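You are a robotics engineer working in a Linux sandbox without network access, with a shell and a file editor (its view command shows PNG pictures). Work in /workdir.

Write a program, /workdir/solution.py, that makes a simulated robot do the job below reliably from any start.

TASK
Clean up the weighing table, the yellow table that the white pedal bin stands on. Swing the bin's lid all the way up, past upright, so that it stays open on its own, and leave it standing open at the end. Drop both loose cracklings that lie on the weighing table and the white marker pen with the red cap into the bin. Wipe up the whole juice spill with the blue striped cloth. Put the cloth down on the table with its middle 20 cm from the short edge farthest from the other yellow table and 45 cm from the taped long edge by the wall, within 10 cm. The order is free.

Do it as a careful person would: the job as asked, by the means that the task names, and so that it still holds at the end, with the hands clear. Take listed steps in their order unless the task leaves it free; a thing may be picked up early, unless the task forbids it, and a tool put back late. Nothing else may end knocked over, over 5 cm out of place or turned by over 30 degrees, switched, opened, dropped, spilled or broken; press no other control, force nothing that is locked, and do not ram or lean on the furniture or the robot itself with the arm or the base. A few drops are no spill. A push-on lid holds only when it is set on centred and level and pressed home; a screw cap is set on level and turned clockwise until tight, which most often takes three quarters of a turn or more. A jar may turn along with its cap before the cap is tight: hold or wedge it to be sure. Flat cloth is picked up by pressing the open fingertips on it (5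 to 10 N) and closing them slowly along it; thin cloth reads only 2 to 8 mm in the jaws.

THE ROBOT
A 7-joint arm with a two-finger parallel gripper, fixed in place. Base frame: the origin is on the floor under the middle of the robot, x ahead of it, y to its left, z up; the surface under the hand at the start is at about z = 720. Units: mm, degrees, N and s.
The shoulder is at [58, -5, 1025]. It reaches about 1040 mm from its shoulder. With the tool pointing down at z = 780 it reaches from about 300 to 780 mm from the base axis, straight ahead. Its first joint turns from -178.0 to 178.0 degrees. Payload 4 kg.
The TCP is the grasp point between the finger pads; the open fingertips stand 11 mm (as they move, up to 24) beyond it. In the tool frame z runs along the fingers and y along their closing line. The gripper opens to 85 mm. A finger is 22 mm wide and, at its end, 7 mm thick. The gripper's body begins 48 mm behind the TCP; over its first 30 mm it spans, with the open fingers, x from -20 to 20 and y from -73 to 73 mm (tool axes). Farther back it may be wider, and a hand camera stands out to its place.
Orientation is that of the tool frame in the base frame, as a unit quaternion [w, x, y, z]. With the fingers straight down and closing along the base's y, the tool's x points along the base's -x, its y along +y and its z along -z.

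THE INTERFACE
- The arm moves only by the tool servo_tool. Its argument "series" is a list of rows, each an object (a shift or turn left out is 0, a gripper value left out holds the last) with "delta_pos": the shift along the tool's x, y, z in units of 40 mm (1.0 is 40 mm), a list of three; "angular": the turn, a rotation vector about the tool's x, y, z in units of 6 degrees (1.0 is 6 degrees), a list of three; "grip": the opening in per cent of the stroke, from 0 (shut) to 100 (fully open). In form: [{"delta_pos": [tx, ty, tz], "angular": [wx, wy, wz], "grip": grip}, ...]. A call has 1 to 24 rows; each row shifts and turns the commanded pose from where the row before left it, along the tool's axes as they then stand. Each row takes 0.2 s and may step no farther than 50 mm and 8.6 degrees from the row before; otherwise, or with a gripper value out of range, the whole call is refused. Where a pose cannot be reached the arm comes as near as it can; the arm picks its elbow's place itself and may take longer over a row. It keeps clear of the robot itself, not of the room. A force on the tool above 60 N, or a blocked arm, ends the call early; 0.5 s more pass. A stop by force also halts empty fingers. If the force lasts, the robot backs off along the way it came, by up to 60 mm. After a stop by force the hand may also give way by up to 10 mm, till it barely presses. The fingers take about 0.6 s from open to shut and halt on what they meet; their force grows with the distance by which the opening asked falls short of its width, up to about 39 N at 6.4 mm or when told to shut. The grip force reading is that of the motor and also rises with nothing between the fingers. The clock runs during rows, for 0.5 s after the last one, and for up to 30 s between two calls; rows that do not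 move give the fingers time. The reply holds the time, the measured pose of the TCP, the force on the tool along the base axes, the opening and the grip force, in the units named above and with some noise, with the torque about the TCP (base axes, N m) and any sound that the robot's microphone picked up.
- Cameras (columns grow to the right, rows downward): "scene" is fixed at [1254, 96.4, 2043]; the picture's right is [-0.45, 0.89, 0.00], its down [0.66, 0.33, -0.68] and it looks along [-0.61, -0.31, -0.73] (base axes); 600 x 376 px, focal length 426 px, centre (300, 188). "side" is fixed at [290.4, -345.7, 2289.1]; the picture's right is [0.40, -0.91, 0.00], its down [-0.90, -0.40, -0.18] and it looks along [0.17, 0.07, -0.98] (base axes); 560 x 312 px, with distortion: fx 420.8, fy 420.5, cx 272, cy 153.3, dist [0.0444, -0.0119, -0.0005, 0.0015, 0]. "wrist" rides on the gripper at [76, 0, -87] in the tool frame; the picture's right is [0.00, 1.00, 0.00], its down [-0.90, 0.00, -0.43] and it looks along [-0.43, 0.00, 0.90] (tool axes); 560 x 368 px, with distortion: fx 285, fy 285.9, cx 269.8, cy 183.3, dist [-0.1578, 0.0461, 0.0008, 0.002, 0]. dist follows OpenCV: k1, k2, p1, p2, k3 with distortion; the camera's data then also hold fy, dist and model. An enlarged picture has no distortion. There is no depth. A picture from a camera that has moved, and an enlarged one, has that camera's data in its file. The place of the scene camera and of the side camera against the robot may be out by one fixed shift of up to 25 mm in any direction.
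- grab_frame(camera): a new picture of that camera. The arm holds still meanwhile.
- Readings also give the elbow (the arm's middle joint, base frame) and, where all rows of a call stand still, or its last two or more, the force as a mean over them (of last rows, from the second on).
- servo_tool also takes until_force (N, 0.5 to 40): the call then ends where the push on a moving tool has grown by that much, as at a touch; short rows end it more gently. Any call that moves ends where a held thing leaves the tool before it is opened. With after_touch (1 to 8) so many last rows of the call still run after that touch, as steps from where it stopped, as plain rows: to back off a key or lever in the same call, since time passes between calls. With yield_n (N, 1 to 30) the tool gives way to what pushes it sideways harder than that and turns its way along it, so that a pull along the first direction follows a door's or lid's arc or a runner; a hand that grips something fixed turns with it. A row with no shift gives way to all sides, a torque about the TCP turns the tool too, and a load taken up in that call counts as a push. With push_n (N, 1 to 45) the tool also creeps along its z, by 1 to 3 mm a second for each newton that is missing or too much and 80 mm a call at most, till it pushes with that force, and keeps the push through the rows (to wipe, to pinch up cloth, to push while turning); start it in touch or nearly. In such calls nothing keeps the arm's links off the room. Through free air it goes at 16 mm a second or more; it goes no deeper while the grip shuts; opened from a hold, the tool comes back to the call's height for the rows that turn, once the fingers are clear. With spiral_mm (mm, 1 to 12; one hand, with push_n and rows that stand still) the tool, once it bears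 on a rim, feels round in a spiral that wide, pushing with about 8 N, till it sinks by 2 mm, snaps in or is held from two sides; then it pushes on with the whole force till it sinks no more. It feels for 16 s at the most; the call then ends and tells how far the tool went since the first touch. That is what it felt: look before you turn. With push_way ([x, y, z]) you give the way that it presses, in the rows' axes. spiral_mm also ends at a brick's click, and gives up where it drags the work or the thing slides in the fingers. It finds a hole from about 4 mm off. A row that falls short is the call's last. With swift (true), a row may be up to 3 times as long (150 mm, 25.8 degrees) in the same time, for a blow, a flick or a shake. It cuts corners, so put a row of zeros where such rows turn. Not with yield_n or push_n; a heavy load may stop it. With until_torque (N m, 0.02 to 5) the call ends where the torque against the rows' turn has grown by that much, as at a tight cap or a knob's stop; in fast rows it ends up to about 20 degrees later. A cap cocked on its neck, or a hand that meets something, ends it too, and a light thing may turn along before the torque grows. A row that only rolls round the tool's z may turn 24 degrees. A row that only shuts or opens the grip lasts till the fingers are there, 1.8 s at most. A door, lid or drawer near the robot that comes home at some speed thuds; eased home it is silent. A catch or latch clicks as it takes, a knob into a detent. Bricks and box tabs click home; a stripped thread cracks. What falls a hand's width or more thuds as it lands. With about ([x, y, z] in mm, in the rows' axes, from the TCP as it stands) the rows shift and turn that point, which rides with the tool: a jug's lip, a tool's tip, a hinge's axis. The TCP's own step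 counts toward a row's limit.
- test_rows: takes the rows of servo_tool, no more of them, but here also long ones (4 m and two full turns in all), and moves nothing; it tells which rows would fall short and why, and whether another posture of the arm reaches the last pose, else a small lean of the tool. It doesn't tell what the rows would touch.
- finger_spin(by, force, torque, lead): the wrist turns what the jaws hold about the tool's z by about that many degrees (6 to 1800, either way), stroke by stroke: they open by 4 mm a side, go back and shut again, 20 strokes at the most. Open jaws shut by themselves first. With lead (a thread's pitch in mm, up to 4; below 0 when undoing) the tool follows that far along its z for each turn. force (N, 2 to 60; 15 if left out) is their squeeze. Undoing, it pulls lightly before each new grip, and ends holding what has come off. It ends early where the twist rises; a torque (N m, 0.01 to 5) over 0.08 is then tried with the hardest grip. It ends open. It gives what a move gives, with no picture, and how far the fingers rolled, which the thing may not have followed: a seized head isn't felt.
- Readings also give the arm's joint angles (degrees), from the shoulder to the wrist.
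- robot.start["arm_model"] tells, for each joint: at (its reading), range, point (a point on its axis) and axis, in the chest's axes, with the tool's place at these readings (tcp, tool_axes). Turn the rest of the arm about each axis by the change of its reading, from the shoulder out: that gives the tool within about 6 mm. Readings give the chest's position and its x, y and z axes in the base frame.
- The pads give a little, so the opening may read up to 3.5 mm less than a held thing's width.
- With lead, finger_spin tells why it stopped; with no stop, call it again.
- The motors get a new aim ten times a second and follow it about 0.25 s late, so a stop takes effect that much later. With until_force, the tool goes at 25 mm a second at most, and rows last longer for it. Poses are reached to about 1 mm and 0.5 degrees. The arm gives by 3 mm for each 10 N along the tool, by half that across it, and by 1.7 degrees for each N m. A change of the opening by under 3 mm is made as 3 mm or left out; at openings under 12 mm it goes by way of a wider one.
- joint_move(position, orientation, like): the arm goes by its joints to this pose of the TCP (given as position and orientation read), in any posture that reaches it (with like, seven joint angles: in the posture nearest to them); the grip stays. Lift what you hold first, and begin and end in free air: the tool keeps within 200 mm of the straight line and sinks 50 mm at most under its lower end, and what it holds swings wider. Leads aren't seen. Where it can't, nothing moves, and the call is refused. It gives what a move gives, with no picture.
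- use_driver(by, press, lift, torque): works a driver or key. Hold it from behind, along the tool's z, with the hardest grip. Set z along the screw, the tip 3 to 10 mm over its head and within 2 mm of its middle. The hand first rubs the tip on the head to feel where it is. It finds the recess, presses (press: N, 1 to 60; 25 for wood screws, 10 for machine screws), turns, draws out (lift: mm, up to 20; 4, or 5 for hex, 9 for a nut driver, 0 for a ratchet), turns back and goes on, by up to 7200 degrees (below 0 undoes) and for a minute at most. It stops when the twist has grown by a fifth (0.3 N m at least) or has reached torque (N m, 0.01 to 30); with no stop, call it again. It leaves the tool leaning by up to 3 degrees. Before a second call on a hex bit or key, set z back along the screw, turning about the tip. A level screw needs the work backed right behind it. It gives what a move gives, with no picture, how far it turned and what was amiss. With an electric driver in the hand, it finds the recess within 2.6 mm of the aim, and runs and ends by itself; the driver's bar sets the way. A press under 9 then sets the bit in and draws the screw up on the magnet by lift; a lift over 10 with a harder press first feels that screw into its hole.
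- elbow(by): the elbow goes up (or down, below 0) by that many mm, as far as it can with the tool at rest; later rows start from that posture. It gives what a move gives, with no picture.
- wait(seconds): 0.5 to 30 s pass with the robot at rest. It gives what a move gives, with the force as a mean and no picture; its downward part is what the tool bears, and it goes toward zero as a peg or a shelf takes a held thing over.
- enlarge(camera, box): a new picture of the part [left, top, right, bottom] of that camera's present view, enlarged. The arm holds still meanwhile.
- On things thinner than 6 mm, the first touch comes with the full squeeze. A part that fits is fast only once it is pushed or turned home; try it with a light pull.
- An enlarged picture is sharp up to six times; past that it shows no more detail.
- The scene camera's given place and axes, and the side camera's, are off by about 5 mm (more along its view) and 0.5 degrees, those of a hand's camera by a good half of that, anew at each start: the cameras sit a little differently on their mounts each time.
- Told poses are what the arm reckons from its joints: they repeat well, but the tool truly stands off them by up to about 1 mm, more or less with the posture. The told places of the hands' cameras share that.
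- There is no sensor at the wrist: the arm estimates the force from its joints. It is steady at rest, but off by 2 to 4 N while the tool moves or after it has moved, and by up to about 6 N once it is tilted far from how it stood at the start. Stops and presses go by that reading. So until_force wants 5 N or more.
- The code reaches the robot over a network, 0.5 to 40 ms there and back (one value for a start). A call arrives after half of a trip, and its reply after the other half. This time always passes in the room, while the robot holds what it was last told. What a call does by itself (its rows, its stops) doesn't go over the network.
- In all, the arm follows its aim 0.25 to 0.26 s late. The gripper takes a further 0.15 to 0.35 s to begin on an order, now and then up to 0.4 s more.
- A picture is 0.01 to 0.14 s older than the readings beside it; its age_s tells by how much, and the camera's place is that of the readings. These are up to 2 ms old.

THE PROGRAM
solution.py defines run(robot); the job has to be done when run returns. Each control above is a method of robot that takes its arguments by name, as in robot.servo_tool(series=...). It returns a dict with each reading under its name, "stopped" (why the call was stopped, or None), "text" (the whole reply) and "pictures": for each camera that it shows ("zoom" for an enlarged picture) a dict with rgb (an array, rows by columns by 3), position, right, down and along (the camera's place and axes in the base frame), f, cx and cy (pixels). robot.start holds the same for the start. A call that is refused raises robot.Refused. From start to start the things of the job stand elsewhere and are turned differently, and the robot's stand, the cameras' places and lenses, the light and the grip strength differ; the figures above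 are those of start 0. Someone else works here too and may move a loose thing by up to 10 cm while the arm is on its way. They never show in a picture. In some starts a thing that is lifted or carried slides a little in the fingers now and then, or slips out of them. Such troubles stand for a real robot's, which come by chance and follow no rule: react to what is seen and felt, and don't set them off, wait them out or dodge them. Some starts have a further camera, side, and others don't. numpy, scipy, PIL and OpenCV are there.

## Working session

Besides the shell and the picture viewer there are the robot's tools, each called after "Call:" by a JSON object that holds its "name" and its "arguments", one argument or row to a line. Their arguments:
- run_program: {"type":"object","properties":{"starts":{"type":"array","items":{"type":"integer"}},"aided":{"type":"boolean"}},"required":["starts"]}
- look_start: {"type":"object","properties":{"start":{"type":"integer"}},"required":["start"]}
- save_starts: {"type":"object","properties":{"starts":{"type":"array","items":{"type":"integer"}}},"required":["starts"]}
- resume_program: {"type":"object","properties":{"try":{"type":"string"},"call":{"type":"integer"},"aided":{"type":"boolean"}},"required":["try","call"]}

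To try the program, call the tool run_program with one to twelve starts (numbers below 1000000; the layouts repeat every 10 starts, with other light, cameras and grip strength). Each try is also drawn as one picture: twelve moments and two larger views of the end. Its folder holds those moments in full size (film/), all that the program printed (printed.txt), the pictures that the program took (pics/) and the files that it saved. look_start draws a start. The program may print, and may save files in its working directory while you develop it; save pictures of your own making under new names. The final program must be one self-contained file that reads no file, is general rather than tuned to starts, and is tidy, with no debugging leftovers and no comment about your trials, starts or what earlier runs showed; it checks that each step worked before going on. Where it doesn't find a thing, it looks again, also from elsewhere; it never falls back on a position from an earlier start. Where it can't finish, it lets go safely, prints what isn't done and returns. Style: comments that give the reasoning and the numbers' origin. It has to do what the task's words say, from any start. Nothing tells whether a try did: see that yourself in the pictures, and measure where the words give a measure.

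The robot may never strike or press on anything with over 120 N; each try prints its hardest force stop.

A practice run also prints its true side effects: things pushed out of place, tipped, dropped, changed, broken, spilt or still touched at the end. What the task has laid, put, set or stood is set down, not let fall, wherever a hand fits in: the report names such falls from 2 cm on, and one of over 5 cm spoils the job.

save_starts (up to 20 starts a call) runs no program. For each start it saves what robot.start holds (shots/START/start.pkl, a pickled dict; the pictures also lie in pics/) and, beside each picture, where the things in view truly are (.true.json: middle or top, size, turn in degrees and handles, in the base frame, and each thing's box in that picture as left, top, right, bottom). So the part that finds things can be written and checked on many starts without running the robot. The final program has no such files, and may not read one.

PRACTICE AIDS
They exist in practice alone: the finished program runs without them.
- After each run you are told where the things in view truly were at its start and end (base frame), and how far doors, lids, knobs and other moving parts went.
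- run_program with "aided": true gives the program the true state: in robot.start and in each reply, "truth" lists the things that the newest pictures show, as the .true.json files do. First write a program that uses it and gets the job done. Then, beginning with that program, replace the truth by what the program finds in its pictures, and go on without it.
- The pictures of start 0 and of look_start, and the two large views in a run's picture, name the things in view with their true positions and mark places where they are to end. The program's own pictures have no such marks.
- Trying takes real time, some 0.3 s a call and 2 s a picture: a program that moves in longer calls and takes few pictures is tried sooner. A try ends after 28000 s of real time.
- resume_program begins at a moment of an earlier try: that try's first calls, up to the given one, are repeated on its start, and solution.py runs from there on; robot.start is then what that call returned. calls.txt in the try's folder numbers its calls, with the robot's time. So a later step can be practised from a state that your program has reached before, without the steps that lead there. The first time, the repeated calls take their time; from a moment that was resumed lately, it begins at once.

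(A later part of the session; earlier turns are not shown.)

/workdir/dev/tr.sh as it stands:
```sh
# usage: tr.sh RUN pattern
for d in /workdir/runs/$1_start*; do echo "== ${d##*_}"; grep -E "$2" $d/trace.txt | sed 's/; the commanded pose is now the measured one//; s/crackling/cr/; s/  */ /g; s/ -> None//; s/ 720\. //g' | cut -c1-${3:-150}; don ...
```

```bash
cd /workdir; sh dev/tr.sh 015 "carry.*EXC|pick|look_closely.*None|one_more" 190 | sed 's/View,//; s/pts[0-9]*//; s/None,//'
```

```text
== start23
 66.1 look_closely(cr,[ 149.3 -231.]) -> ([ 149.8 -228.3]) | tips [ 151.1 -231.2 884.6] w 84.8 q [-66 6 4 134 -1 40 1] F 0
 81.2 pick(cr,[ 149.8 -228.3]) | tips [ 150.2 -228.6 766.6] w 22.8 q [-62 27 -3 138 22 22 29] F 16
 103.2 look_closely(cr,[346.8 -45.5]) -> ([345.8 -45.7]) | tips [344.6 -44.5 884.2] w 85.2 q [-28 12 -22 127 7 42 -7] F 0
 117.6 pick(cr,[345.8 -45.7]) | tips [346.1 -45.6 765.1] w 25.2 q [-29 31 -26 134 36 22 35] F 12
 126.3 carry_to_bin() -> EXC stopped in row 15: the held thing left the tool | tips [ 225.6 -515.7 1083. ] w 21.6 q [-71 32 2 52 -2 95 1] F 0
 143.6 pick(marker,[-0.7 0.7 0. ],[ 359.4 -119.1]) | tips [ 358.9 -119.1 764.7] w 16.4 q [-26 30 -6 130 8 21 -31] F 19
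 164.7 look_closely(cr,[ 225.6 -515.7]) -> ([ 255.9 -533.1]) | tips [ 224.5 -517.8 883.8] w 85.2 q [-76 39 -6 79 5 62 -3] F 0
 179.0 pick(cr,[ 255.9 -533.1]) | tips [ 256.4 -532.4 766.7] w 26.0 q [-82 52 -23 79 22 53 52] F 15
== start24
 68.0 look_closely(cr,[ 303.9 -203.1]) -> ([ 305.2 -206.2]) | tips [ 304.1 -203.2 883.3] w 85.2 q [-45 14 -6 123 2 43 -1] F 0
 82.8 pick(cr,[ 305.2 -206.2]) | tips [ 307.2 -205.6 764.8] w 25.6 q [-49 30 -12 129 17 22 34] F 13
 104.1 look_closely(cr,[370.7 228.9]) -> ([376.3 229.5]) | tips [372.4 228.2 882.9] w 85.2 q [ 18 24 -25 110 13 49 -13] F 0
 117.7 pick(cr,[376.3 229.5]) | tips [375.5 229.7 764.4] w 26.4 q [ 23 36 -17 116 20 31 -20] F 9
 154.6 pick(marker,[-1. 0. 0.],[389.3 167.]) | tips [388.8 166.3 765.2] w 16.3 q [ 17 34 -13 120 16 28 -42] F 10
== start26
 66.9 look_closely(cr,[ 310.3 -229.4]) -> ([ 314.7 -228.9]) | tips [ 311.1 -228.8 883. ] w 84.8 q [-58 18 -20 119 8 45 -9] F 0
 80.8 pick(cr,[ 314.7 -228.9]) | tips [ 314. -228.8 765.4] w 23.9 q [-52 32 -14 125 17 25 -8] F 14
 102.3 look_closely(cr,[ 138. -211.1]) -> ([ 139.5 -210.2]) | tips [ 137.5 -211.6 886.3] w 84.8 q [-85 4 -16 136 2 41 -1] F 0
 115.8 pick(cr,[ 139.5 -210.2]) | tips [ 141.7 -211.8 767.4] w 26.5 q [-75 29 -14 136 21 27 -3] F 14
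 151.6 pick(marker,[-0.7 0.7 0. ],[ 357.4 -120.1]) | tips [ 356.5 -120.3 764. ] w 16.4 q [-34 31 -16 129 22 23 -45] F 14
== start28
 67.9 look_closely(cr,[419.1 80.7]) -> ([417.6 79.7]) | tips [419.3 80.6 883.9] w 85.2 q [ -9 22 -28 114 14 47 -14] F 0
 80.8 pick(cr,[417.6 79.7]) | tips [417.8 79.6 764.8] w 25.2 q [ -6 36 -26 120 30 30 0] F 12
 102.2 look_closely(cr,[471.6 223.2]) -> ([467.8 222.2]) | tips [473.2 222.5 882.7] w 84.8 q [ 9 34 -29 95 20 56 -17] F 0
 114.6 pick(cr,[467.8 222.2]) | tips [468.1 221.7 764.8] w 25.2 q [ 10 44 -28 101 29 42 -11] F 14
 141.2 pick(marker,[-1. 0. 0.],[388.8 167.7]) -> EXC it is no longer where it was seen | tips [388.7 167.7 745.6] w 40.5 q [ 15 37 -16 121 24 25 -51] F 0
 159.2 pick(marker,[-1. -0.2 0. ],[360.8 112.1]) | tips [360.5 111.8 764.8] w 16.5 q [ 5 31 -20 129 27 23 -34] F 23
== start32
 69.5 look_closely(cr,[300.7 126.7]) -> ([304.4 131.2]) | tips [297.5 128.3 887. ] w 85.2 q [ -6 12 -40 129 11 42 -12] F 0
 82.3 pick(cr,[304.4 131.2]) | tips [301. 130.3 765.3] w 27.6 q [ 16 28 -16 137 26 17 -49] F 11
 91.0 carry_to_bin() -> EXC stopped in row 18: the held thing left the tool | tips [ 597.2 -207.4 1140.8] w 21.2 q [-28 35 -20 38 13 101 -6] F 0
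 93.1 look_closely(cr,[ 597.2 -207.4]) -> ([ 389. -108.8]) | tips [ 598.2 -207.3 884.6] w 85.2 q [-30 45 -18 70 14 67 -10] F 0
 95.4 look_closely(cr,[ 389. -108.8]) -> ([ 386.7 -108.]) | tips [ 387.4 -109.6 883.9] w 85.2 q [-37 19 -23 118 10 45 -10] F 0
 110.7 pick(cr,[ 386.7 -108.]) | tips [ 384.5 -105.7 764.8] w 25.2 q [-22 31 -5 126 7 24 -49] F 11
 113.0 carry_to_bin() -> EXC stopped in row 9: the held thing left the tool | tips [ 540.4 -178. 768.6] w 18.8 q [-30 46 -15 91 15 46 -23] F 0
 131.1 pick(marker,[-1. 0. 0.],[386. 170.4]) | tips [386. 170. 765.] w 16.4 q [ 14 34 -19 120 23 28 -50] F 10
 152.1 look_closely(cr,[ 540.4 -178.]) -> ([ 551.1 -168.7]) | tips [ 542.2 -178.7 884.1] w 85.2 q [-36 39 -26 85 18 61 -14] F 0
 167.7 pick(cr,[ 551.1 -168.7]) | tips [ 551.5 -168.6 766.6] w 24.4 q [-20 45 -1 90 1 45 -90] F 12
 187.6 look_closely(cr,[ 382.2 -111.6]) | tips [ 381.5 -112.3 884.8] w 84.8 q [-47 21 -35 118 16 47 -16] F 0
 195.9 look_closely(cr,[ 359.7 -947.]) | tips [ 351.8 -935.8 887.2] w 84.8 q [-72 74 3 34 -7 12 4] F 0
 206.4 look_closely(cr,[ 369.5 -941.6]) | tips [ 367.7 -929.8 885.4] w 84.8 q [-70 74 6 34 -16 12 10] F 0
 215.9 look_closely(cr,[ 570.4 -118.3]) -> ([ 572. -122. 720.]) | tips [ 571.2 -120. 882. ] w 84.8 q [-29 40 -28 82 20 62 -16] F 0
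 230.4 pick(cr,[ 572. -122. 720.]) | tips [ 570.7 -121.6 766. ] w 24.0 q [-24 47 -17 88 17 48 -42] F 11
== start35
 67.8 look_closely(cr,[ 275.9 -209.7]) -> ([ 275.8 -207.4]) | tips [ 275.4 -209.3 883.9] w 85.3 q [-41 12 5 126 -2 42 2] F 0
 81.2 pick(cr,[ 275.8 -207.4]) | tips [ 275.2 -206.3 764.9] w 25.1 q [-50 29 -8 133 13 19 49] F 13
 108.7 look_closely(cr,[303.4 76.1]) -> ([302. 76.7]) | tips [301.9 74.4 883.3] w 85.3 q [-16 10 -37 132 9 41 -10] F 0
 122.8 pick(cr,[302. 76.7]) | tips [302.8 76.6 766.9] w 25.1 q [ 3 32 -34 137 53 33 7] F 13
 126.1 carry_to_bin() -> EXC stopped in row 15: the held thing left the tool | tips [ 548.8 -120.5 768.8] w 20.8 q [-26 46 -21 92 24 48 -4] F 0
 144.3 pick(marker,[-1. 0. 0.],[337.5 168.4]) | tips [336.7 167.2 764.9] w 16.5 q [ 18 31 -18 128 24 24 -55] F 20
 165.5 look_closely(cr,[ 548.8 -120.5]) -> ([517.3 -55.9]) | tips [ 548.9 -119.4 884.2] w 85.3 q [-31 38 -28 87 19 60 -16] F 0
 166.5 look_closely(cr,[517.3 -55.9]) -> ([516.8 -55.5]) | tips [516.3 -56.9 884.3] w 85.3 q [-27 33 -30 96 20 56 -18] F 0
 180.4 pick(cr,[516.8 -55.5]) | tips [516.1 -55.4 766.2] w 21.6 q [-26 44 -30 102 30 42 -7] F 13
== start37
 66.7 look_closely(cr,[ 282. -284.2]) -> ([ 276. -284. 720.]) | tips [ 281.6 -285. 883.6] w 85.1 q [-45 19 10 116 -4 46 5] F 0
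 80.7 pick(cr,[ 276. -284. 720.]) | tips [ 275.7 -284.3 764.8] w 25.2 q [-56 32 -4 123 4 26 48] F 8
 84.8 carry_to_bin() -> EXC stopped in row 18: the held thing left the tool | tips [ 275.5 -284.9 1136.9] w 21.6 q [-56 6 -4 79 0 95 52] F 0
 87.0 look_closely(cr,[ 275.5 -284.9]) -> ([ 274.5 -261.7]) | tips [ 275.7 -284.8 883.2] w 85.1 q [-50 18 4 116 -2 46 2] F 0
 100.1 pick(cr,[ 274.5 -261.7]) | tips [ 274.5 -261.2 765. ] w 27.2 q [-44 30 8 126 -11 24 -29] F 12
 142.1 pick(marker,[-1. 0. 0.],[338.5 168.1]) | tips [338. 167.4 764.5] w 16.5 q [ 24 30 -10 129 13 22 -44] F 14
 143.6 carry_to_bin() -> EXC stopped in row 6: the held thing left the tool | tips [425.3 119.9 765.6] w 12.0 q [ 10 34 -10 117 11 29 -35] F 0
 147.1 look_closely(cr,[352. 239.6]) -> ([351.6 232.2]) | tips [351.4 239.9 883.5] w 85.1 q [ 19 23 -27 112 14 48 -14] F 0
 160.3 pick(cr,[351.6 232.2]) | tips [352.7 234.4 764.8] w 26.0 q [ 20 36 -26 119 30 31 4] F 9
 197.5 pick(marker,[-1. 0.1 0. ],[391.5 140.5]) | tips [391.4 139.9 764.8] w 16.5 q [ 14 33 -12 122 15 26 -42] F 14
== start39
 66.7 look_closely(cr,[ 287.9 -118.4]) -> ([ 286.8 -117.7]) | tips [ 288.8 -119.2 883.1] w 85.3 q [-28 7 0 132 1 40 0] F 0
 80.8 pick(cr,[ 286.8 -117.7]) | tips [ 286.9 -118.9 766.3] w 23.7 q [-28 26 3 138 -10 20 -25] F 25
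 100.5 look_closely(cr,[ 275.4 -190.3]) -> ([ 274.9 -189.6]) | tips [ 275.3 -190.9 884.8] w 85.3 q [-46 11 -4 127 1 42 -1] F 0
 114.5 pick(cr,[ 274.9 -189.6]) | tips [ 274.1 -188.8 764.9] w 26.5 q [-37 27 6 136 -9 17 -39] F 22
 156.0 pick(marker,[-1. 0. 0.],[339.5 166.7]) | tips [340. 166.6 764.8] w 16.4 q [ 24 30 -9 128 12 23 -43] F 22
```

```bash
cd /workdir && wc -l src/*.py && cat src/a_head.py
```

```text
  244 src/a_head.py
  307 src/b_see.py
  185 src/c_arm.py
  612 src/d_job.py
 1348 total
"""Clean up the weighing table.

The robot surveys the table, swings the bin's lid open by its tab, drops the
cracklings and the marker into the bin, wipes up the juice and puts the cloth
down. The small things go first, since the cloth would sweep them about.

Units are mm, degrees and N, in the base frame. Sizes are those of the things
themselves; where anything lies is always taken from this run's pictures.
"""
from collections import namedtuple

import cv2
import numpy as np
from scipy import ndimage
from scipy.spatial.transform import Rotation

UP = np.array([0.0, 0.0, 1.0])
TABLE_Z = 720.0        # given; each grasp feels for the surface as well
TABLE_BORDER = 35.0    # bare wood round the yellow cover, at its widest
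GOAL_FROM_SHORT_EDGE = 200.0
GOAL_FROM_TAPED_EDGE = 450.0
GOAL_TOLERANCE = 60.0  # 100 is allowed; the rest is for errors of measurement

# The pedal bin is a cylinder. The hinge lies on its rim, and opposite the hinge
# a flat dark tab stands out from the lid.
BIN_RADIUS = 125.0
RIM_Z = TABLE_Z + 345.0
HINGE_Z = TABLE_Z + 349.0
LID_THICKNESS = 35.0
LID_STOP = 94.0        # degrees from shut to where the lid rests open
TAB_LENGTH = 24.0
TAB_WIDTH = 80.0

CLOTH_SIDE = 300.0

# height and width are the thing's own; the jaws open 11 mm wider on each side,
# three times the error of the hand camera's place.
Kind = namedtuple("Kind", "name count height width opening")
CRACKLING = Kind("crackling", 2, 13.0, 28.0, 50.0)
MARKER = Kind("marker", 1, 18.0, 18.0, 40.0)
MARKER_LENGTH = 135.0
THINNEST = 7.0  # a crackling held on edge still reads 9 mm or more in the jaws

# A thing as seen: its middle on the table, its long axis (if it has one), and
# how clearly it showed.
Sighting = namedtuple("Sighting", "place axis score")

STROKE = 85.0


class Failure(Exception):
    """A step cannot be done; the text says why."""


class OutOfReach(Failure):
    """The hand cannot get to a place."""


# ---------------------------------------------------------------- geometry

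def unit(vector):
    return np.asarray(vector, float) / np.linalg.norm(vector)


def level(heading):
    """The level unit vector with this heading."""
    return np.array([np.cos(np.radians(heading)), np.sin(np.radians(heading)), 0.0])


def heading_of(vector):
    return float(np.degrees(np.arctan2(vector[1], vector[0])))


def wrapped(angle):
    return (angle + 180.0) % 360.0 - 180.0


def at_height(point, z):
    return np.array([point[0], point[1], z], float)


def level_distance(points, other):
    return np.linalg.norm((np.asarray(points) - other)[..., :2], axis=-1)


def turn(axis, angle):
    return cv2.Rodrigues(np.eye(3)["xyz".index(axis)] * np.radians(angle))[0]


def tool_axes(heading, lean, roll=0.0):
    """The fingers point down and `lean` towards `heading`.

    With no roll the hand camera is on the heading's side, from where it looks
    back and down, and the last joint is in the middle of its range.
    """
    return turn("z", heading) @ turn("y", -lean) @ np.diag([1.0, -1.0, -1.0]) @ turn("z", roll)


def roll_of(axes, heading):
    rightward = level(heading - 90.0)
    return float(np.degrees(np.arctan2(axes[:, 0] @ rightward, axes[:, 1] @ rightward)))


def tip_reach(opening):
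    """How far the fingertips stand beyond the TCP.

    They swing on 57 mm links, which gives the stated 11 mm open and 24 mm shut.
    """
    return 24.2 - 57.0 + np.sqrt(57.0 ** 2 - (opening / 2 - 5.0) ** 2)


def tcp_over(place, axes, opening, gap):
    """The TCP that has the fingertips round `place`, their lowest corner `gap` above it."""
    corner_drop = 11.0 * abs(axes[2, 0]) + (opening / 2 + 7.0) * abs(axes[2, 1])
    return place - axes[:, 2] * tip_reach(opening) + UP * (gap + corner_drop)


# ---------------------------------------------------------------- pictures

class Grid:
    """A square raster over the table. Pictures are redrawn on it as seen from
    above, so that sizes in it are true and different pictures can be compared."""

    def __init__(self, middle, half, cell):
        self.cell = cell
        steps = np.arange(-half, half + cell / 2, cell)
        x, y = np.meshgrid(middle[0] + steps, middle[1] + steps)
        self.points = np.dstack([x, y, np.full_like(x, TABLE_Z)])

    def sample(self, image, points):
        """The image's values at these points."""
        index = np.rint((points - self.points[0, 0]) / self.cell).astype(int)
        index = np.clip(index, 0, len(image) - 1)
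        return image[index[..., 1], index[..., 0]]

    def mask_of(self, points):
        """The cells that hold one of these points."""
        mask = np.zeros(self.points.shape[:2], bool)
        index = np.rint((points - self.points[0, 0]) / self.cell).astype(int)[:, :2]
        index = index[np.all((index >= 0) & (index < len(mask)), axis=1)]
        mask[index[:, 1], index[:, 0]] = True
        return mask

    def disc(self, diameter):
        size = int(diameter / self.cell) // 2 * 2 + 1
        return cv2.getStructuringElement(cv2.MORPH_ELLIPSE, (size, size))

    def opened(self, mask, diameter):
        """The mask without its parts narrower than `diameter`."""
        return cv2.morphologyEx(mask.astype(np.uint8), cv2.MORPH_OPEN, self.disc(diameter)) > 0

    def closed(self, mask, diameter):
        """The mask with its gaps narrower than `diameter` filled."""
        return cv2.morphologyEx(mask.astype(np.uint8), cv2.MORPH_CLOSE, self.disc(diameter)) > 0

    def distance_to(self, mask):
        cells = cv2.distanceTransform((~mask).astype(np.uint8), cv2.DIST_L2, 5)
        return np.minimum(cells, 2 * len(mask)) * self.cell

    def area(self, mask):
        return mask.sum() * self.cell ** 2

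    def blobs(self, mask, least_area):
        """The mask's connected parts, the largest first."""
        labels, count = ndimage.label(mask)
        areas = np.bincount(labels.ravel(), minlength=count + 1)[1:] * self.cell ** 2
        return [labels == i + 1 for i in np.argsort(-areas) if areas[i] >= least_area]


class View:
    """A picture with its camera. `opening` is the gripper's, for the hand camera."""

    def __init__(self, picture, opening=None):
        self.rgb = picture["rgb"]
        self.position = np.array(picture["position"], float)
        self.axes = np.array([picture["right"], picture["down"], picture["along"]], float)
        self.focal = np.array([picture["f"], picture.get("fy", picture["f"])])
        self.centre = np.array([picture["cx"], picture["cy"]])
        self.dist = picture.get("dist", np.zeros(5))
        self.opening = opening

    def project(self, points):
        """The points' pixels, and whether the picture shows them."""
        local = (points - self.position) @ self.axes.T
        depth = np.maximum(local[..., 2], 1.0)
        x, y = local[..., 0] / depth, local[..., 1] / depth
        r2 = x * x + y * y
        k1, k2, p1, p2, k3 = self.dist
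        gain = 1 + r2 * (k1 + r2 * (k2 + r2 * k3))
        pixels = self.centre + self.focal * np.stack(
            [x * gain + 2 * p1 * x * y + p2 * (r2 + 2 * x * x),
             y * gain + p1 * (r2 + 2 * y * y) + 2 * p2 * x * y], axis=-1)
        last = np.array(self.rgb.shape[1::-1]) - 1
        shown = (local[..., 2] > 1.0) & np.all((pixels >= 0) & (pixels <= last), axis=-1)
        if self.opening is not None:
            # From the camera's place on the hand, the fingers cover the picture
            # below y = 0.08, but for the gap between them, 120 mm away.
            gap = (self.opening / 2 - 9.0) / 120.0
            shown &= (y < 0.06) | ((np.abs(x) < gap) & (y < 0.5))
        return np.clip(pixels, -1e4, 1e4), shown

    def colours(self, points):
        """What the picture shows at a two-dimensional array of points."""
        pixels, shown = self.project(points)
        rgb = cv2.remap(self.rgb, pixels.astype(np.float32), None, cv2.INTER_LINEAR)
        return Colours(rgb, shown)

    def from_above(self, grid, z=TABLE_Z):
        return self.colours(grid.points + UP * (z - TABLE_Z))


class Colours:
    """Colour classes. They go by ratios, as brightness differs between cameras."""

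    def __init__(self, rgb, shown):
        self.shown = shown
        r, g, b = np.moveaxis(rgb.astype(np.float32) * shown[..., None], -1, 0)
        self.r, self.g, self.b = r, g, b
        self.high = np.maximum(np.maximum(r, g), b)
        self.low = np.minimum(np.minimum(r, g), b)
        # Blue over red is under 0.25 on the yellow cover, 0.35 to 0.6 on wood,
        # juice and cracklings, and 0.9 or more on the floor and the walls.
        self.blueness = b / np.maximum(r, 1.0)
        self.warm = (b < 0.75 * r) & (g < 1.1 * r) & (r > 20)
        cover = self.warm & (b < 0.25 * r) & (g > 0.68 * r)
        self.light = float(np.median(r[cover])) if cover.any() else 180.0
        # Hue from yellow (0) to red (1), less the cover's, so that the camera's
        # colour cast drops out. Wood and cracklings have 0.15, juice 0.25. The
        # lamps' sheen pales the cover but leaves its hue.
        hue = (r - g) / np.maximum(r - b, 1.0)
        self.redness = hue - (np.median(hue[cover]) if cover.any() else 0.2)
        self.yellow = cover | ((np.abs(self.redness) < 0.08) & (b < 0.5 * r))
        self.blue = (b > 1.6 * r) & (b > 1.3 * g) & (b > 40)
        self.red = (g < 0.66 * r) & (hue > 0.72) & (r > 50)
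        self.grey = self.low > 0.72 * self.high
        # Tan is high where there is much blue, unlike on the cover, but still
        # clearly more red and green, unlike on anything white, red or blue.
        self.tan = np.maximum(np.minimum(b, 2.0 * (np.minimum(r, g) - b)), 0)


def share(masks, tops):
    """For each cell, the share of the pictures showing it in which the mask is set."""
    return np.sum(masks, axis=0) / np.maximum(np.sum([top.shown for top in tops], axis=0), 1)
```

```bash
cd /workdir && cat src/b_see.py
```

```text
# ---------------------------------------------------------------- the table

def yellow_cover(views, grid):
    """The yellow surface nearest the robot, or None."""
    tops = [view.from_above(grid) for view in views]
    yellow = grid.opened(share([top.yellow for top in tops], tops) > 0.3, 25.0)
    parts = grid.blobs(grid.closed(yellow, 60.0), 200.0 ** 2)
    return min(parts, key=lambda part: level_distance(grid.points[part], 0).min(), default=None)


class Table:
    """The table's rectangle. `along` runs along its long edges and `across` from
    the robot's side to the opposite one, which is the taped side by the wall."""

    def __init__(self, views):
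        grid = Grid((0, 0), 1600.0, 5.0)
        cover = yellow_cover(views, grid)
        if cover is None:
            raise Failure("the yellow table was not found")
        # The table's edge is where cover and wood end; wood farther from the
        # cover than the border is wide belongs to something else.
        tops = [view.from_above(grid) for view in views]
        wood = share([top.warm for top in tops], tops) > 0.5
        whole = cover | (wood & (grid.distance_to(cover) < TABLE_BORDER))
        points = grid.points[whole]
        _, size, angle = cv2.minAreaRect(points[:, :2].astype(np.float32))
        across = level(angle if size[0] < size[1] else angle + 90.0)
        self.across = across * np.sign(across @ points.mean(axis=0))
        self.along = np.cross(UP, self.across)
        self.ends = self._edges(points @ self.along, points @ self.across)
        self.sides = self._edges(points @ self.across, points @ self.along)

    @staticmethod
    def _edges(values, sideways):
        """Two opposite edges, each a median over 25 mm strips, so that things
        that hide or overhang a part of an edge do not count."""
        strips = (sideways // 25.0).astype(int)
        spans = [(values[strips == i].min(), values[strips == i].max()) for i in np.unique(strips)]
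        lows, highs = np.transpose(spans)
        return np.array([np.percentile(lows, 20), np.percentile(highs, 80)])

    def point(self, along, across):
        return at_height(self.along * along + self.across * across, TABLE_Z)

    def inset(self, points):
        """How far the points lie inside the nearest edge (below 0: outside)."""
        along, across = points @ self.along, points @ self.across
        return np.minimum(np.minimum(along - self.ends[0], self.ends[1] - along),
                          np.minimum(across - self.sides[0], self.sides[1] - across))

    def cloth_goal(self, views):
        """Where the cloth is to end, or None if the views miss the other table."""
        grid = Grid(self.point(self.ends.mean(), self.sides.mean()), 2000.0, 10.0)
        yellow = np.any([view.from_above(grid).yellow for view in views], axis=0)
        others = grid.blobs(grid.opened(yellow & (self.inset(grid.points) < -100.0), 50.0), 150.0 ** 2)
        if not others:
            return None
        other = grid.points[others[0]].mean(axis=0) @ self.along
        far_end = self.ends[np.argmax(np.abs(self.ends - other))]
        return self.point(far_end + np.sign(other - far_end) * GOAL_FROM_SHORT_EDGE,
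                          self.sides[1] - GOAL_FROM_TAPED_EDGE)


# ---------------------------------------------------------------- the bin

def spot_bin(views, table):
    """Roughly where the bin stands: at the lid's height, only the lid itself is
    white from every point of view."""
    grid = Grid(table.point(table.ends.mean(), table.sides.mean()), 800.0, 8.0)
    white = np.ones(grid.points.shape[:2], np.float32)
    seen_by = np.zeros(white.shape, int)
    for view in views:
        top = view.from_above(grid, HINGE_Z + LID_THICKNESS / 3)
        white = np.where(top.shown, np.minimum(white, top.low / view.from_above(grid).light), white)
        seen_by += top.shown
    white[(seen_by < 2) | (table.inset(grid.points) < 0)] = 0
    disc = grid.disc(2 * BIN_RADIUS).astype(np.float32)
    score = cv2.filter2D(white, -1, disc / disc.sum())
    best = np.unravel_index(np.argmax(score), score.shape)
    return grid.points[best] if score[best] > 0.6 else None


def fit_lid(view, guess):
    """The bin's middle from a picture from above, by a circle through the points
    where the lid's white ends; None if they make no circle of the lid's size."""
    rays = np.array([level(angle) for angle in range(0, 360, 3)])
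    radii = np.arange(60.0, 190.0, 0.5)
    seen = view.colours(at_height(guess, HINGE_Z + 4.0) + rays[:, None] * radii[:, None])
    fall = -ndimage.gaussian_filter1d(seen.low, 2.0, axis=1, order=1)
    fall[~ndimage.binary_erosion(seen.shown, np.ones((1, 17)))] = 0
    outline = rays[:, :2] * radii[np.argmax(fall, axis=1), None]
    good = fall.max(axis=1) > 0
    for tolerance in (20.0, 8.0, 4.0, 2.0, 2.0):
        if good.sum() < len(rays) / 2:
            return None
        fit = np.linalg.lstsq(np.c_[2 * outline[good], np.ones(good.sum())],
                              (outline[good] ** 2).sum(axis=1), rcond=None)[0]
        radius = np.sqrt(fit[2] + fit[:2] @ fit[:2])
        good = np.abs(np.linalg.norm(outline - fit[:2], axis=1) - radius) < tolerance
    return at_height(guess[:2] + fit[:2], TABLE_Z) if abs(radius - BIN_RADIUS) < 8.0 else None


def find_tab(views, middle):
    """The direction from the bin's middle to the lid's tab, or None.

    The tab is dark grey in every view. Dark things down on the table shift
    against the lid from view to view, and do not end where the tab would.
    """
    rays = np.array([level(angle) for angle in range(360)])
    radii = BIN_RADIUS + np.arange(5.0, TAB_LENGTH - 6.0)
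    ring = at_height(middle, HINGE_Z + 4.0) + rays[:, None] * radii[:, None]
    lid = at_height(middle, HINGE_Z + 20.0) + rays[:, None] * BIN_RADIUS / 2
    rings = [view.colours(ring) for view in views]
    dark = [seen.shown & ~seen.warm & (seen.high < 0.7 * np.median(view.colours(lid).high))
            for view, seen in zip(views, rings)]
    darkness = (share(dark, rings) > 0.99).mean(axis=1)
    span = int(np.degrees(TAB_WIDTH / radii.mean())) // 2 * 2 + 1
    flank = np.full(6, -0.5 / 12)
    score = ndimage.correlate1d(darkness, np.r_[flank, np.full(span, 1 / span), flank], mode="wrap")
    return rays[np.argmax(score)] if score.max() > 0.6 else None


class Bin:
    """The bin's place, and `front`, the direction from its middle to the tab."""

    def __init__(self, middle, front):
        self.middle, self.front = middle, front
        self.hinge = at_height(middle - front * BIN_RADIUS, HINGE_Z)

    def lid_axes(self, angle):
        """With the lid at this angle: from the hinge to the tab, and out of its top."""
        cos, sin = np.cos(np.radians(angle)), np.sin(np.radians(angle))
        return self.front * cos + UP * sin, UP * cos - self.front * sin

    def clearance(self, points):
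        """The points' distance from the bin and from its lid standing open."""
        body = np.maximum(level_distance(points, self.middle) - BIN_RADIUS, points[..., 2] - RIM_Z)
        to_tab, outward = self.lid_axes(LID_STOP)
        offset = points - (self.hinge + to_tab * BIN_RADIUS)
        depth = offset @ outward
        beside = np.linalg.norm(offset - depth[..., None] * outward, axis=-1) - BIN_RADIUS - TAB_LENGTH
        return np.minimum(body, np.maximum(beside, np.maximum(-depth, depth - LID_THICKNESS)))

    def _patch(self, view, angle, radii, width):
        """The colours on a rectangle in the plane of the lid at this angle, between
        two distances from the hinge; None if the picture shows too little of it."""
        radius, sideways = np.meshgrid(np.linspace(*radii, 13), np.linspace(-width / 2, width / 2, 13))
        patch = view.colours(self.hinge + radius[..., None] * self.lid_axes(angle)[0]
                             + sideways[..., None] * np.cross(UP, self.front))
        return patch if patch.shown.mean() > 0.3 else None

    def tab_in_place(self, view):
        """Seen from in front and above, the dark tab ends against the bin's white wall."""
        end = 2 * BIN_RADIUS + TAB_LENGTH
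        tab = self._patch(view, 0.0, (end - 18.0, end - 8.0), TAB_WIDTH / 2)
        wall = self._patch(view, 0.0, (end + 6.0, end + 16.0), TAB_WIDTH / 2)
        return bool(tab and wall) and np.median(tab.high[tab.shown]) < 0.75 * np.median(wall.low[wall.shown])

    def mouth_is_dark(self, view):
        """Whether the picture looks into the black inside of the bin."""
        mouth = self._patch(view, 0.0, (0.4 * BIN_RADIUS, 1.6 * BIN_RADIUS), 1.2 * BIN_RADIUS)
        return bool(mouth) and np.percentile(mouth.high[mouth.shown], 60) < 0.45 * np.percentile(view.rgb, 99)

    def stands_open(self, view):
        """Whether the picture shows the dark mouth and the white lid upright behind it."""
        lid = self._patch(view, LID_STOP, (0.4 * BIN_RADIUS, 1.6 * BIN_RADIUS), 1.2 * BIN_RADIUS)
        return bool(lid) and lid.grey[lid.shown].mean() > 0.9 and self.mouth_is_dark(view)


# ---------------------------------------------------------------- loose things

def long_parts(image, grid):
    """The image without the bright spots that no 45 mm line fits into."""
    half = int(22.5 / grid.cell)
    ends = [np.rint(level(angle)[:2] * half).astype(int) for angle in range(0, 180, 15)]
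    lines = [cv2.line(np.zeros((2 * half + 1,) * 2, np.uint8), tuple(half - end), tuple(half + end), 1)
             for end in ends]
    return np.max([cv2.morphologyEx(image, cv2.MORPH_OPEN, line) for line in lines], axis=0)


def find_cracklings(view, grid, table):
    """Round tan spots of a crackling's size. The juice, the wooden border and
    the pouches' clear flaps are tan too, but longer."""
    top = view.from_above(grid, TABLE_Z + CRACKLING.height / 2)
    tan = cv2.GaussianBlur(top.tan, (0, 0), 1.2 / grid.cell)
    contrast = cv2.morphologyEx(tan, cv2.MORPH_OPEN, grid.disc(11.0)) - long_parts(tan, grid)
    usable = (table.inset(grid.points) > -10.0) & (grid.distance_to(~top.shown) > CRACKLING.width / 2)
    found = []
    for blob in grid.blobs(contrast > 0.03 * top.light, 200.0):
        peak = contrast[blob].max()
        blob &= contrast > 0.2 * peak
        place = grid.points[blob].mean(axis=0)
        # A disc is four standard deviations wide.
        narrow, wide = 4 * np.sqrt(np.abs(np.linalg.eigvalsh(np.cov(grid.points[blob][:, :2].T, bias=True))))
        red = max(np.median(top.r[blob]), 1.0)
        if (grid.sample(usable, place) and narrow > 15.0 and wide < min(39.0, 1.9 * narrow)
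                and peak > 0.09 * red and 0.25 < np.median(top.b[blob]) / red < 0.57):
            found.append(Sighting(place, None, float(peak / red)))
    return found


def crackling_outline(view, place):
    """The points that a crackling seen from close by covers, its shaded side included."""
    grid = Grid(place, 32.0, 0.5)
    top = view.from_above(grid, TABLE_Z + CRACKLING.height / 2)
    radius = level_distance(grid.points, place)
    mask = np.select([radius < 6.0, radius < CRACKLING.width / 2 + 1.0, radius < CRACKLING.width / 2 + 9.0],
                     [cv2.GC_FGD, cv2.GC_PR_FGD, cv2.GC_PR_BGD], cv2.GC_BGD).astype(np.uint8)
    cover = top.yellow & (mask == cv2.GC_BGD)
    if cover.any():  # its shadow has the cover's hue
        mask[(mask != cv2.GC_FGD) & (top.blueness < np.median(top.blueness[cover]) + 0.07)
             & (top.redness < 0.06)] = cv2.GC_BGD
    cv2.grabCut(np.dstack([top.r, top.g, top.b]).astype(np.uint8), mask, None, None, None, 3, cv2.GC_INIT_WITH_MASK)
    inside = np.isin(mask, (cv2.GC_FGD, cv2.GC_PR_FGD))
    return grid.points[grid.blobs(grid.opened(inside, 3.0), 0.0)[0]]


def marker_outline(sighting):
    along, beside = np.meshgrid(np.linspace(-0.5, 0.5, 200) * MARKER_LENGTH, np.linspace(-0.5, 0.5, 30) * MARKER.width)
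    return sighting.place + np.outer(along, sighting.axis) + np.outer(beside, np.cross(UP, sighting.axis))


def find_markers(view, grid, table):
    """A red cap and a red tail, the pen's length apart, with white between them."""
    top = view.from_above(grid, TABLE_Z + MARKER.height / 2)
    red = grid.closed(top.red & (table.inset(grid.points) > -MARKER_LENGTH / 2), 7.0)
    patches = [grid.points[blob] for blob in grid.blobs(red, 30.0)[:10]]
    found = []
    for i, cap in enumerate(patches):
        for tail in patches[i + 1:]:
            axis = unit(cap.mean(axis=0) - tail.mean(axis=0))
            start, end = (tail @ axis).min(), (cap @ axis).max()
            if abs(end - start - MARKER_LENGTH) > 20.0:
                continue
            place = cap.mean(axis=0) + axis * ((start + end) / 2 - cap.mean(axis=0) @ axis)
            barrel = place + np.arange(-50.0, 10.0)[:, None] * axis
            white = float(grid.sample(top.grey & (top.low > 0.5 * top.light), barrel).mean())
            if white > 0.4:
                found.append(Sighting(place, axis, white))
    return found


def find_things(kind, view, grid, table):
    """The things of this kind in the picture, the clearest first."""
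    finder = find_markers if kind is MARKER else find_cracklings
    return sorted(finder(view, grid, table), key=lambda sighting: -sighting.score)


def cloth_mask(top, grid):
    """Blue, with the 12 mm white stripes filled in."""
    return grid.closed(grid.opened(top.blue, 6.0), 40.0)


def find_cloth(view, grid, table):
    """The cloth's cells, or None. The blue crates stand off the table."""
    cloth = cloth_mask(view.from_above(grid), grid) & (table.inset(grid.points) > 0)
    return next(iter(grid.blobs(cloth, 70.0 ** 2)), None)


def find_puddle(views, grid, table):
    """The cells of the largest orange-brown patch that is wider than a crackling, or None."""
    tops = [view.from_above(grid) for view in views]
    juice = share([top.warm & ~top.yellow & ~top.red & (top.redness > 0.12) for top in tops], tops) > 0.5
    juice = ndimage.binary_fill_holes(grid.closed(juice & (table.inset(grid.points) > TABLE_BORDER), 7.0))
    return next(iter(grid.blobs(grid.opened(juice, CRACKLING.width + 8.0), 30.0 ** 2)), None)


def find_wet(view, grid):
    """The cells with juice on them, down to drops 4 mm across.

    Drops are bluer and less green than the cover round them, or else mirror a
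    lamp in pure white. Shadows and stains are not bluer, and the cover's pale
    specks and sheen are not less green.
    """
    top = view.from_above(grid)
    clean = top.yellow.astype(np.float32)

    def around(image):
        sigma = 15.0 / grid.cell
        return cv2.GaussianBlur(image * clean, (0, 0), sigma) / (cv2.GaussianBlur(clean, (0, 0), sigma) + 1e-6)

    wet = (top.blueness > around(top.blueness) + 0.1) & ((top.g < 0.95 * around(top.g)) | top.grey)
    cloth = ndimage.binary_propagation(cloth_mask(top, grid), mask=grid.opened(top.shown & ~top.yellow, 4.0))
    return grid.opened(grid.closed(wet, 3.0), 4.0) & (grid.distance_to(cloth) > 10.0)


def find_clutter(views, grid, table):
    """The cells of things that the cloth must not touch: whatever lies on the
    cover and is neither juice nor the cloth itself."""
    tops = [view.from_above(grid) for view in views]
    other = [top.shown & ~top.yellow & ~(top.warm & (top.redness > 0.12))
             & (grid.distance_to(cloth_mask(top, grid)) > 20.0) for top in tops]
    clutter = grid.opened((share(other, tops) > 0.5) & (table.inset(grid.points) > TABLE_BORDER), 12.0)
    return sum(grid.blobs(clutter, 35.0 ** 2), np.zeros_like(clutter))


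def count_in_bin(kind, view, middle):
    """How many things of this kind show on the bin's dark floor, 25 mm up."""
    grid = Grid(middle, BIN_RADIUS, 1.5)
    top = view.from_above(grid, TABLE_Z + 25.0 + kind.height / 2)
    floor = level_distance(grid.points, middle) < BIN_RADIUS
    coloured = floor & top.warm & (top.r > np.median(top.r[floor]) + 15.0)
    if kind is MARKER:
        return min(1, len(grid.blobs(coloured & (top.g < 0.55 * top.r), 100.0)))
    return min(kind.count, len(grid.blobs(grid.opened(coloured & (top.g > 0.6 * top.r), 9.0), 150.0)))
```

```bash
cd /workdir && cat src/c_arm.py; cat dev/build.sh dev/trace.py dev/nocloth.py dev/tr.sh
```

```text
# ---------------------------------------------------------------- the arm

# The hand's outermost points in the tool frame: fingertips, knuckles, camera, wrist.
HAND_OUTLINE = np.array(
    [[x, side * y, z] for side in (-1, 1) for x, y, z in [
        (0, 0, 24), (0, 50, 11), (20, 73, -48), (-20, 73, -48), (0, 73, -110), (100, 25, -87),
        (95, 45, -160), (-60, 30, -110), (45, 45, -310), (-45, 45, -310)]], float)
LEANS = sorted(range(-30, 61, 2), key=abs)


class Arm:
    """Moves in base-frame poses, each a pair of TCP position and tool axes."""

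    def __init__(self, robot):
        self.robot = robot
        self._note(robot.start)
        model = robot.start["arm_model"]
        joints = np.array(model["point"], float)
        chest_axes = np.array(robot.start["chest axes"], float)
        self.shoulder = at_height(joints[0], joints[1][2]) @ chest_axes + robot.start["chest position"]
        self.upper_arm = np.linalg.norm(joints[3] - joints[1])
        self.forearm = np.linalg.norm(joints[5] - joints[3])
        self.hand = np.linalg.norm(model["tcp"] - joints[5])
        self.camera_error = np.zeros(3)  # in the tool frame
        self.asked = self.opening

    def _note(self, reply):
        w, x, y, z = reply["orientation"]
        self.reply = reply
        self.position = np.array(reply["position"], float)
        self.axes = Rotation.from_quat([x, y, z, w]).as_matrix()
        self.opening = float(reply["gripper_width"])

    @property
    def tips(self):
        return self.position + self.axes[:, 2] * tip_reach(self.opening)

    def bearing(self, point):
        return heading_of(point - self.shoulder)

    def radius(self, point):
        return level_distance(point, self.shoulder)

    def polar(self, bearing, radius, z):
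        return at_height(self.shoulder + level(bearing) * radius, z)

    def reaches(self, position, axes):
        """The elbow's range allows 243 to 735 mm from shoulder to wrist; 30 mm are kept in hand."""
        return 273.0 < np.linalg.norm(position - axes[:, 2] * self.hand - self.shoulder) < 705.0

    def least_lean(self, place, gap):
        """The least lean with which the fingertips reach this height over `place`."""
        for lean in LEANS:
            axes = tool_axes(self.bearing(place), lean)
            if self.reaches(tcp_over(place, axes, 0.0, gap), axes):
                return lean
        raise OutOfReach("the place is out of reach")

    def pose_over(self, place, gap, roll=0.0):
        axes = tool_axes(self.bearing(place), self.least_lean(place, gap), roll)
        return tcp_over(place, axes, 0.0, gap), axes

    def _upright_posture(self, position, axes):
        """The joint angles for a pose with the whole arm in one upright plane, the elbow up."""
        wrist = position - axes[:, 2] * self.hand - self.shoulder
        a, b, c = self.upper_arm, self.forearm, np.linalg.norm(wrist)
        wrist_slope, spread, bend, tool_slope = np.degrees(np.arccos(np.clip(
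            [wrist[2] / c, (a * a + c * c - b * b) / (2 * a * c), (c * c - a * a - b * b) / (2 * a * b), axes[2, 2]],
            -1.0, 1.0)))
        slope, heading = wrist_slope - spread, heading_of(wrist)
        return np.array([heading, slope, 0.0, bend, 0.0, tool_slope - slope - bend, -roll_of(axes, heading)])

    def square_up(self, position, axes):
        """Go by the joints to a pose in free air, in the upright posture."""
        orientation = np.roll(Rotation.from_matrix(axes).as_quat(), 1)
        self._note(self.robot.joint_move(position=position.tolist(), orientation=orientation.tolist(),
                                         like=self._upright_posture(position, axes).tolist()))
        if self.reply["stopped"]:
            raise Failure(self.reply["stopped"])

    def raise_elbow(self):
        """Turns of the tool swing the elbow aside little by little; bring it back up."""
        slope = np.radians(self._upright_posture(self.position, self.axes)[1])
        sag = self.shoulder[2] + self.upper_arm * np.cos(slope) - self.reply["elbow"][2]
        if sag > 20.0:
            self._note(self.robot.elbow(by=float(sag)))

    def _rows(self, poses, step):
        rows, position, axes = [], self.position, self.axes
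        for goal, goal_axes in poses:
            rotation = Rotation.from_matrix(axes.T @ goal_axes).as_rotvec(degrees=True)
            count = int(max(np.linalg.norm(goal - position) / step, np.linalg.norm(rotation) / 8.0)) + 1
            for _ in range(count):
                rows.append({"delta_pos": (axes.T @ (goal - position) / count / 40.0).tolist(),
                             "angular": (rotation / count / 6.0).tolist()})
                axes = axes @ Rotation.from_rotvec(rotation / count, degrees=True).as_matrix()
            position = goal
        return rows

    def move(self, poses, step=40.0, opening=None, **options):
        """Go straight from pose to pose, at most `step` a row. With until_force,
        tell whether it touched; any other stop is a failure."""
        rows = self._rows(poses, step)
        if opening is not None:
            rows[0]["grip"], self.asked = 100.0 * opening / STROKE, opening
        for first in range(0, len(rows), 24):
            self._note(self.robot.servo_tool(series=rows[first:first + 24], **options))
            if self.reply["stopped"]:
                if "until_force" in options:
                    return True
                raise Failure(self.reply["stopped"])
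        if np.linalg.norm(self.position - poses[-1][0]) > 25.0:
            raise Failure("the arm fell short of its aim")
        return False

    def shift(self, offset, **options):
        return self.move([(self.position + offset, self.axes)], **options)

    def touch_down(self, depth):
        """Sink until the hand touches. 7 N is clear of the force reading's drift."""
        if not self.shift(-UP * depth, step=3.5, until_force=7.0):
            raise Failure("the table was not felt where it should be")

    def grip(self, opening, step=8.0, **options):
        """Move the fingers there by `step` a row, and give them time to arrive."""
        count = int(abs(opening - self.opening) / step) + 1
        rows = [{"grip": float(np.clip(100.0 * value / STROKE, 0.0, 100.0))}
                for value in np.linspace(self.opening, opening, count + 1)[1:]]
        self.asked = opening
        self._note(self.robot.servo_tool(series=rows + [{}] * 2, **options))

    def squeeze(self):
        """Close until the fingers bear on something; tell whether they do.

        The full grip can crush a crackling. Each step, a little over the least
        that the gripper makes, adds some 12 N. The motor's force can be high for
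        a moment as the fingers land, so they must also stand short of their aim.
        """
        while self.opening > THINNEST and self.asked > 0.0 and (
                self.reply["grasp_force"] < 8.0 or self.opening - self.asked < 2.5):
            before = self.opening
            self.grip(max(self.asked - 3.3, 0.0))
            if self.opening > before + 0.5:  # they are on their way round by a wider opening
                self.wait(1.5)
        return self.opening > THINNEST

    def wait(self, seconds):
        self._note(self.robot.wait(seconds=seconds))

    def _hand_view(self, picture):
        view = View(picture, self.opening)
        view.position -= self.axes @ self.camera_error
        return view

    def look(self):
        return self._hand_view(self.robot.grab_frame(camera="wrist")["pictures"]["wrist"])

    def look_enlarged(self, points):
        """An enlarged picture of the part of the hand camera's view that holds the points."""
        view = self.look()
        pixels, shown = view.project(points)
        if shown.mean() < 0.5:
            raise Failure("the place to inspect is out of the hand camera's view")
        box = np.r_[np.floor(pixels[shown].min(axis=0)), np.ceil(pixels[shown].max(axis=0))]
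        return self._hand_view(self.robot.enlarge(camera="wrist", box=box.astype(int).tolist())["pictures"]["zoom"])

    def arc(self, start, end):
        """Poses from start to end that swing round the base instead of cutting past
        it, and that roll the hand through the middle of the last joint's range."""
        def parts(position, axes):
            bearing = self.bearing(position)
            roll = roll_of(axes, bearing)
            tilt = Rotation.from_matrix(turn("z", -bearing) @ axes @ tool_axes(0.0, 0.0, roll).T)
            return np.r_[bearing, self.radius(position), position[2], roll, tilt.as_rotvec()]

        def pose(bearing, radius, z, roll, *tilt):
            return (self.polar(bearing, radius, z),
                    turn("z", bearing) @ Rotation.from_rotvec(tilt).as_matrix() @ tool_axes(0.0, 0.0, roll))

        first, last = parts(*start), parts(*end)
        last[0] = first[0] + wrapped(last[0] - first[0])
        count = int(max(np.linalg.norm(end[0] - start[0]) / 75.0, abs(last[3] - first[3]) / 45.0)) + 2
        return [pose(*values) for values in np.linspace(first, last, count)[1:]]

cd /workdir; cat src/a_head.py src/b_see.py src/c_arm.py src/d_job.py > dev/sol.py; cat dev/sol.py "$@" > solution.py; python3 -m py_compile solution.py


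# ---- development tracing (not part of the final program)
import time as _time
np.set_printoptions(precision=1, suppress=True, linewidth=200)
_log=open('trace.txt','w')
def _short(v):
    if isinstance(v,Kind): return v.name
    if isinstance(v,Sighting): return 'S(%s,%.2f)'%(v.place[:2],v.score)
    if isinstance(v,np.ndarray): return str(v) if v.size<=3 else ('h%.0f'%heading_of(v[:,0]) if v.shape==(3,3) else 'pts%d%s'%(len(v),v.mean(0)) if v.ndim==2 and v.shape[1]==3 else 'arr')
    if isinstance(v,(tuple,list)): return '('+','.join(_short(x) for x in v[:4])+')'
    if isinstance(v,(int,float,bool,str,np.generic)) or v is None: return str(v)
    return type(v).__name__
def _wrap(cls,name):
    f=getattr(cls,name)
    def g(self,*a,**k):
        arm=self if cls is Arm else self.arm; out='?'
        try:
            r=f(self,*a,**k); out=_short(r); return r
        except Exception as e:
            out='EXC '+str(e)[:150]; raise
        finally:
            o=arm.reply; x='F %.0f'%o['grasp_force']
            if name=='survey' and self.table: x='goal %s bin %s hints %s cloth %s puddle %s'%(self.goal,self.bin and self.bin.middle,[_short(h) for h in self.hints.values()],self.cloth_place,self.puddle)
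            if name=='calibrate': x=arm.camera_error
            if name=='measure_bin': x='%s %.1f'%(self.bin.middle,heading_of(self.bin.front))
            if name=='plan_wipe' and self.wipe_way is not None: x='way %.0f puddle %s n %d'%(heading_of(self.wipe_way),self.puddle,len(self.wet))
            if name=='locate_cloth': x=self.cloth_place
            print('%6.1f %s%s -> %s | tips %s w %.1f q %s %s'%(o['time'],name,_short(a),out,arm.tips,arm.opening,np.rint(o['joint angles']).astype(int),x),file=_log,flush=True)
    setattr(cls,name,g)
for _n in 'survey calibrate measure_bin open_lid check_lid look_closely plan_grasp pick carry_to_bin bin_one one_more_in_bin locate_cloth pinch_cloth set_cloth_down take_cloth plan_wipe wipe_once juice_left put_cloth_down let_go'.split():
    if hasattr(Job,_n): _wrap(Job,_n)
for _n in 'touch_down squeeze'.split(): _wrap(Arm,_n)
_re=Arm.raise_elbow
def _re2(self):
    t=self.reply['time']; q=np.rint(self.reply['joint angles']).astype(int); e=self.reply['elbow'][2]; p=self.position
    _re(self)
    if self.reply['time']!=t: print('%6.1f elbow %s -> %s z %.0f -> %.0f moved %.1f %s'%(self.reply['time'],q,np.rint(self.reply['joint angles']).astype(int),e,self.reply['elbow'][2],np.linalg.norm(self.position-p),self.reply['stopped']),file=_log,flush=True)
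Arm.raise_elbow=_re2
Job.wipe=lambda self:None
Job.put_cloth_down=lambda self:None
# usage: tr.sh RUN pattern
for d in /workdir/runs/$1_start*; do echo "== ${d##*_}"; grep -E "$2" $d/trace.txt | sed 's/; the commanded pose is now the measured one//; s/crackling/cr/; s/  */ /g; s/ -> None//; s/ 720\. //g' | cut -c1-${3:-150}; done
```

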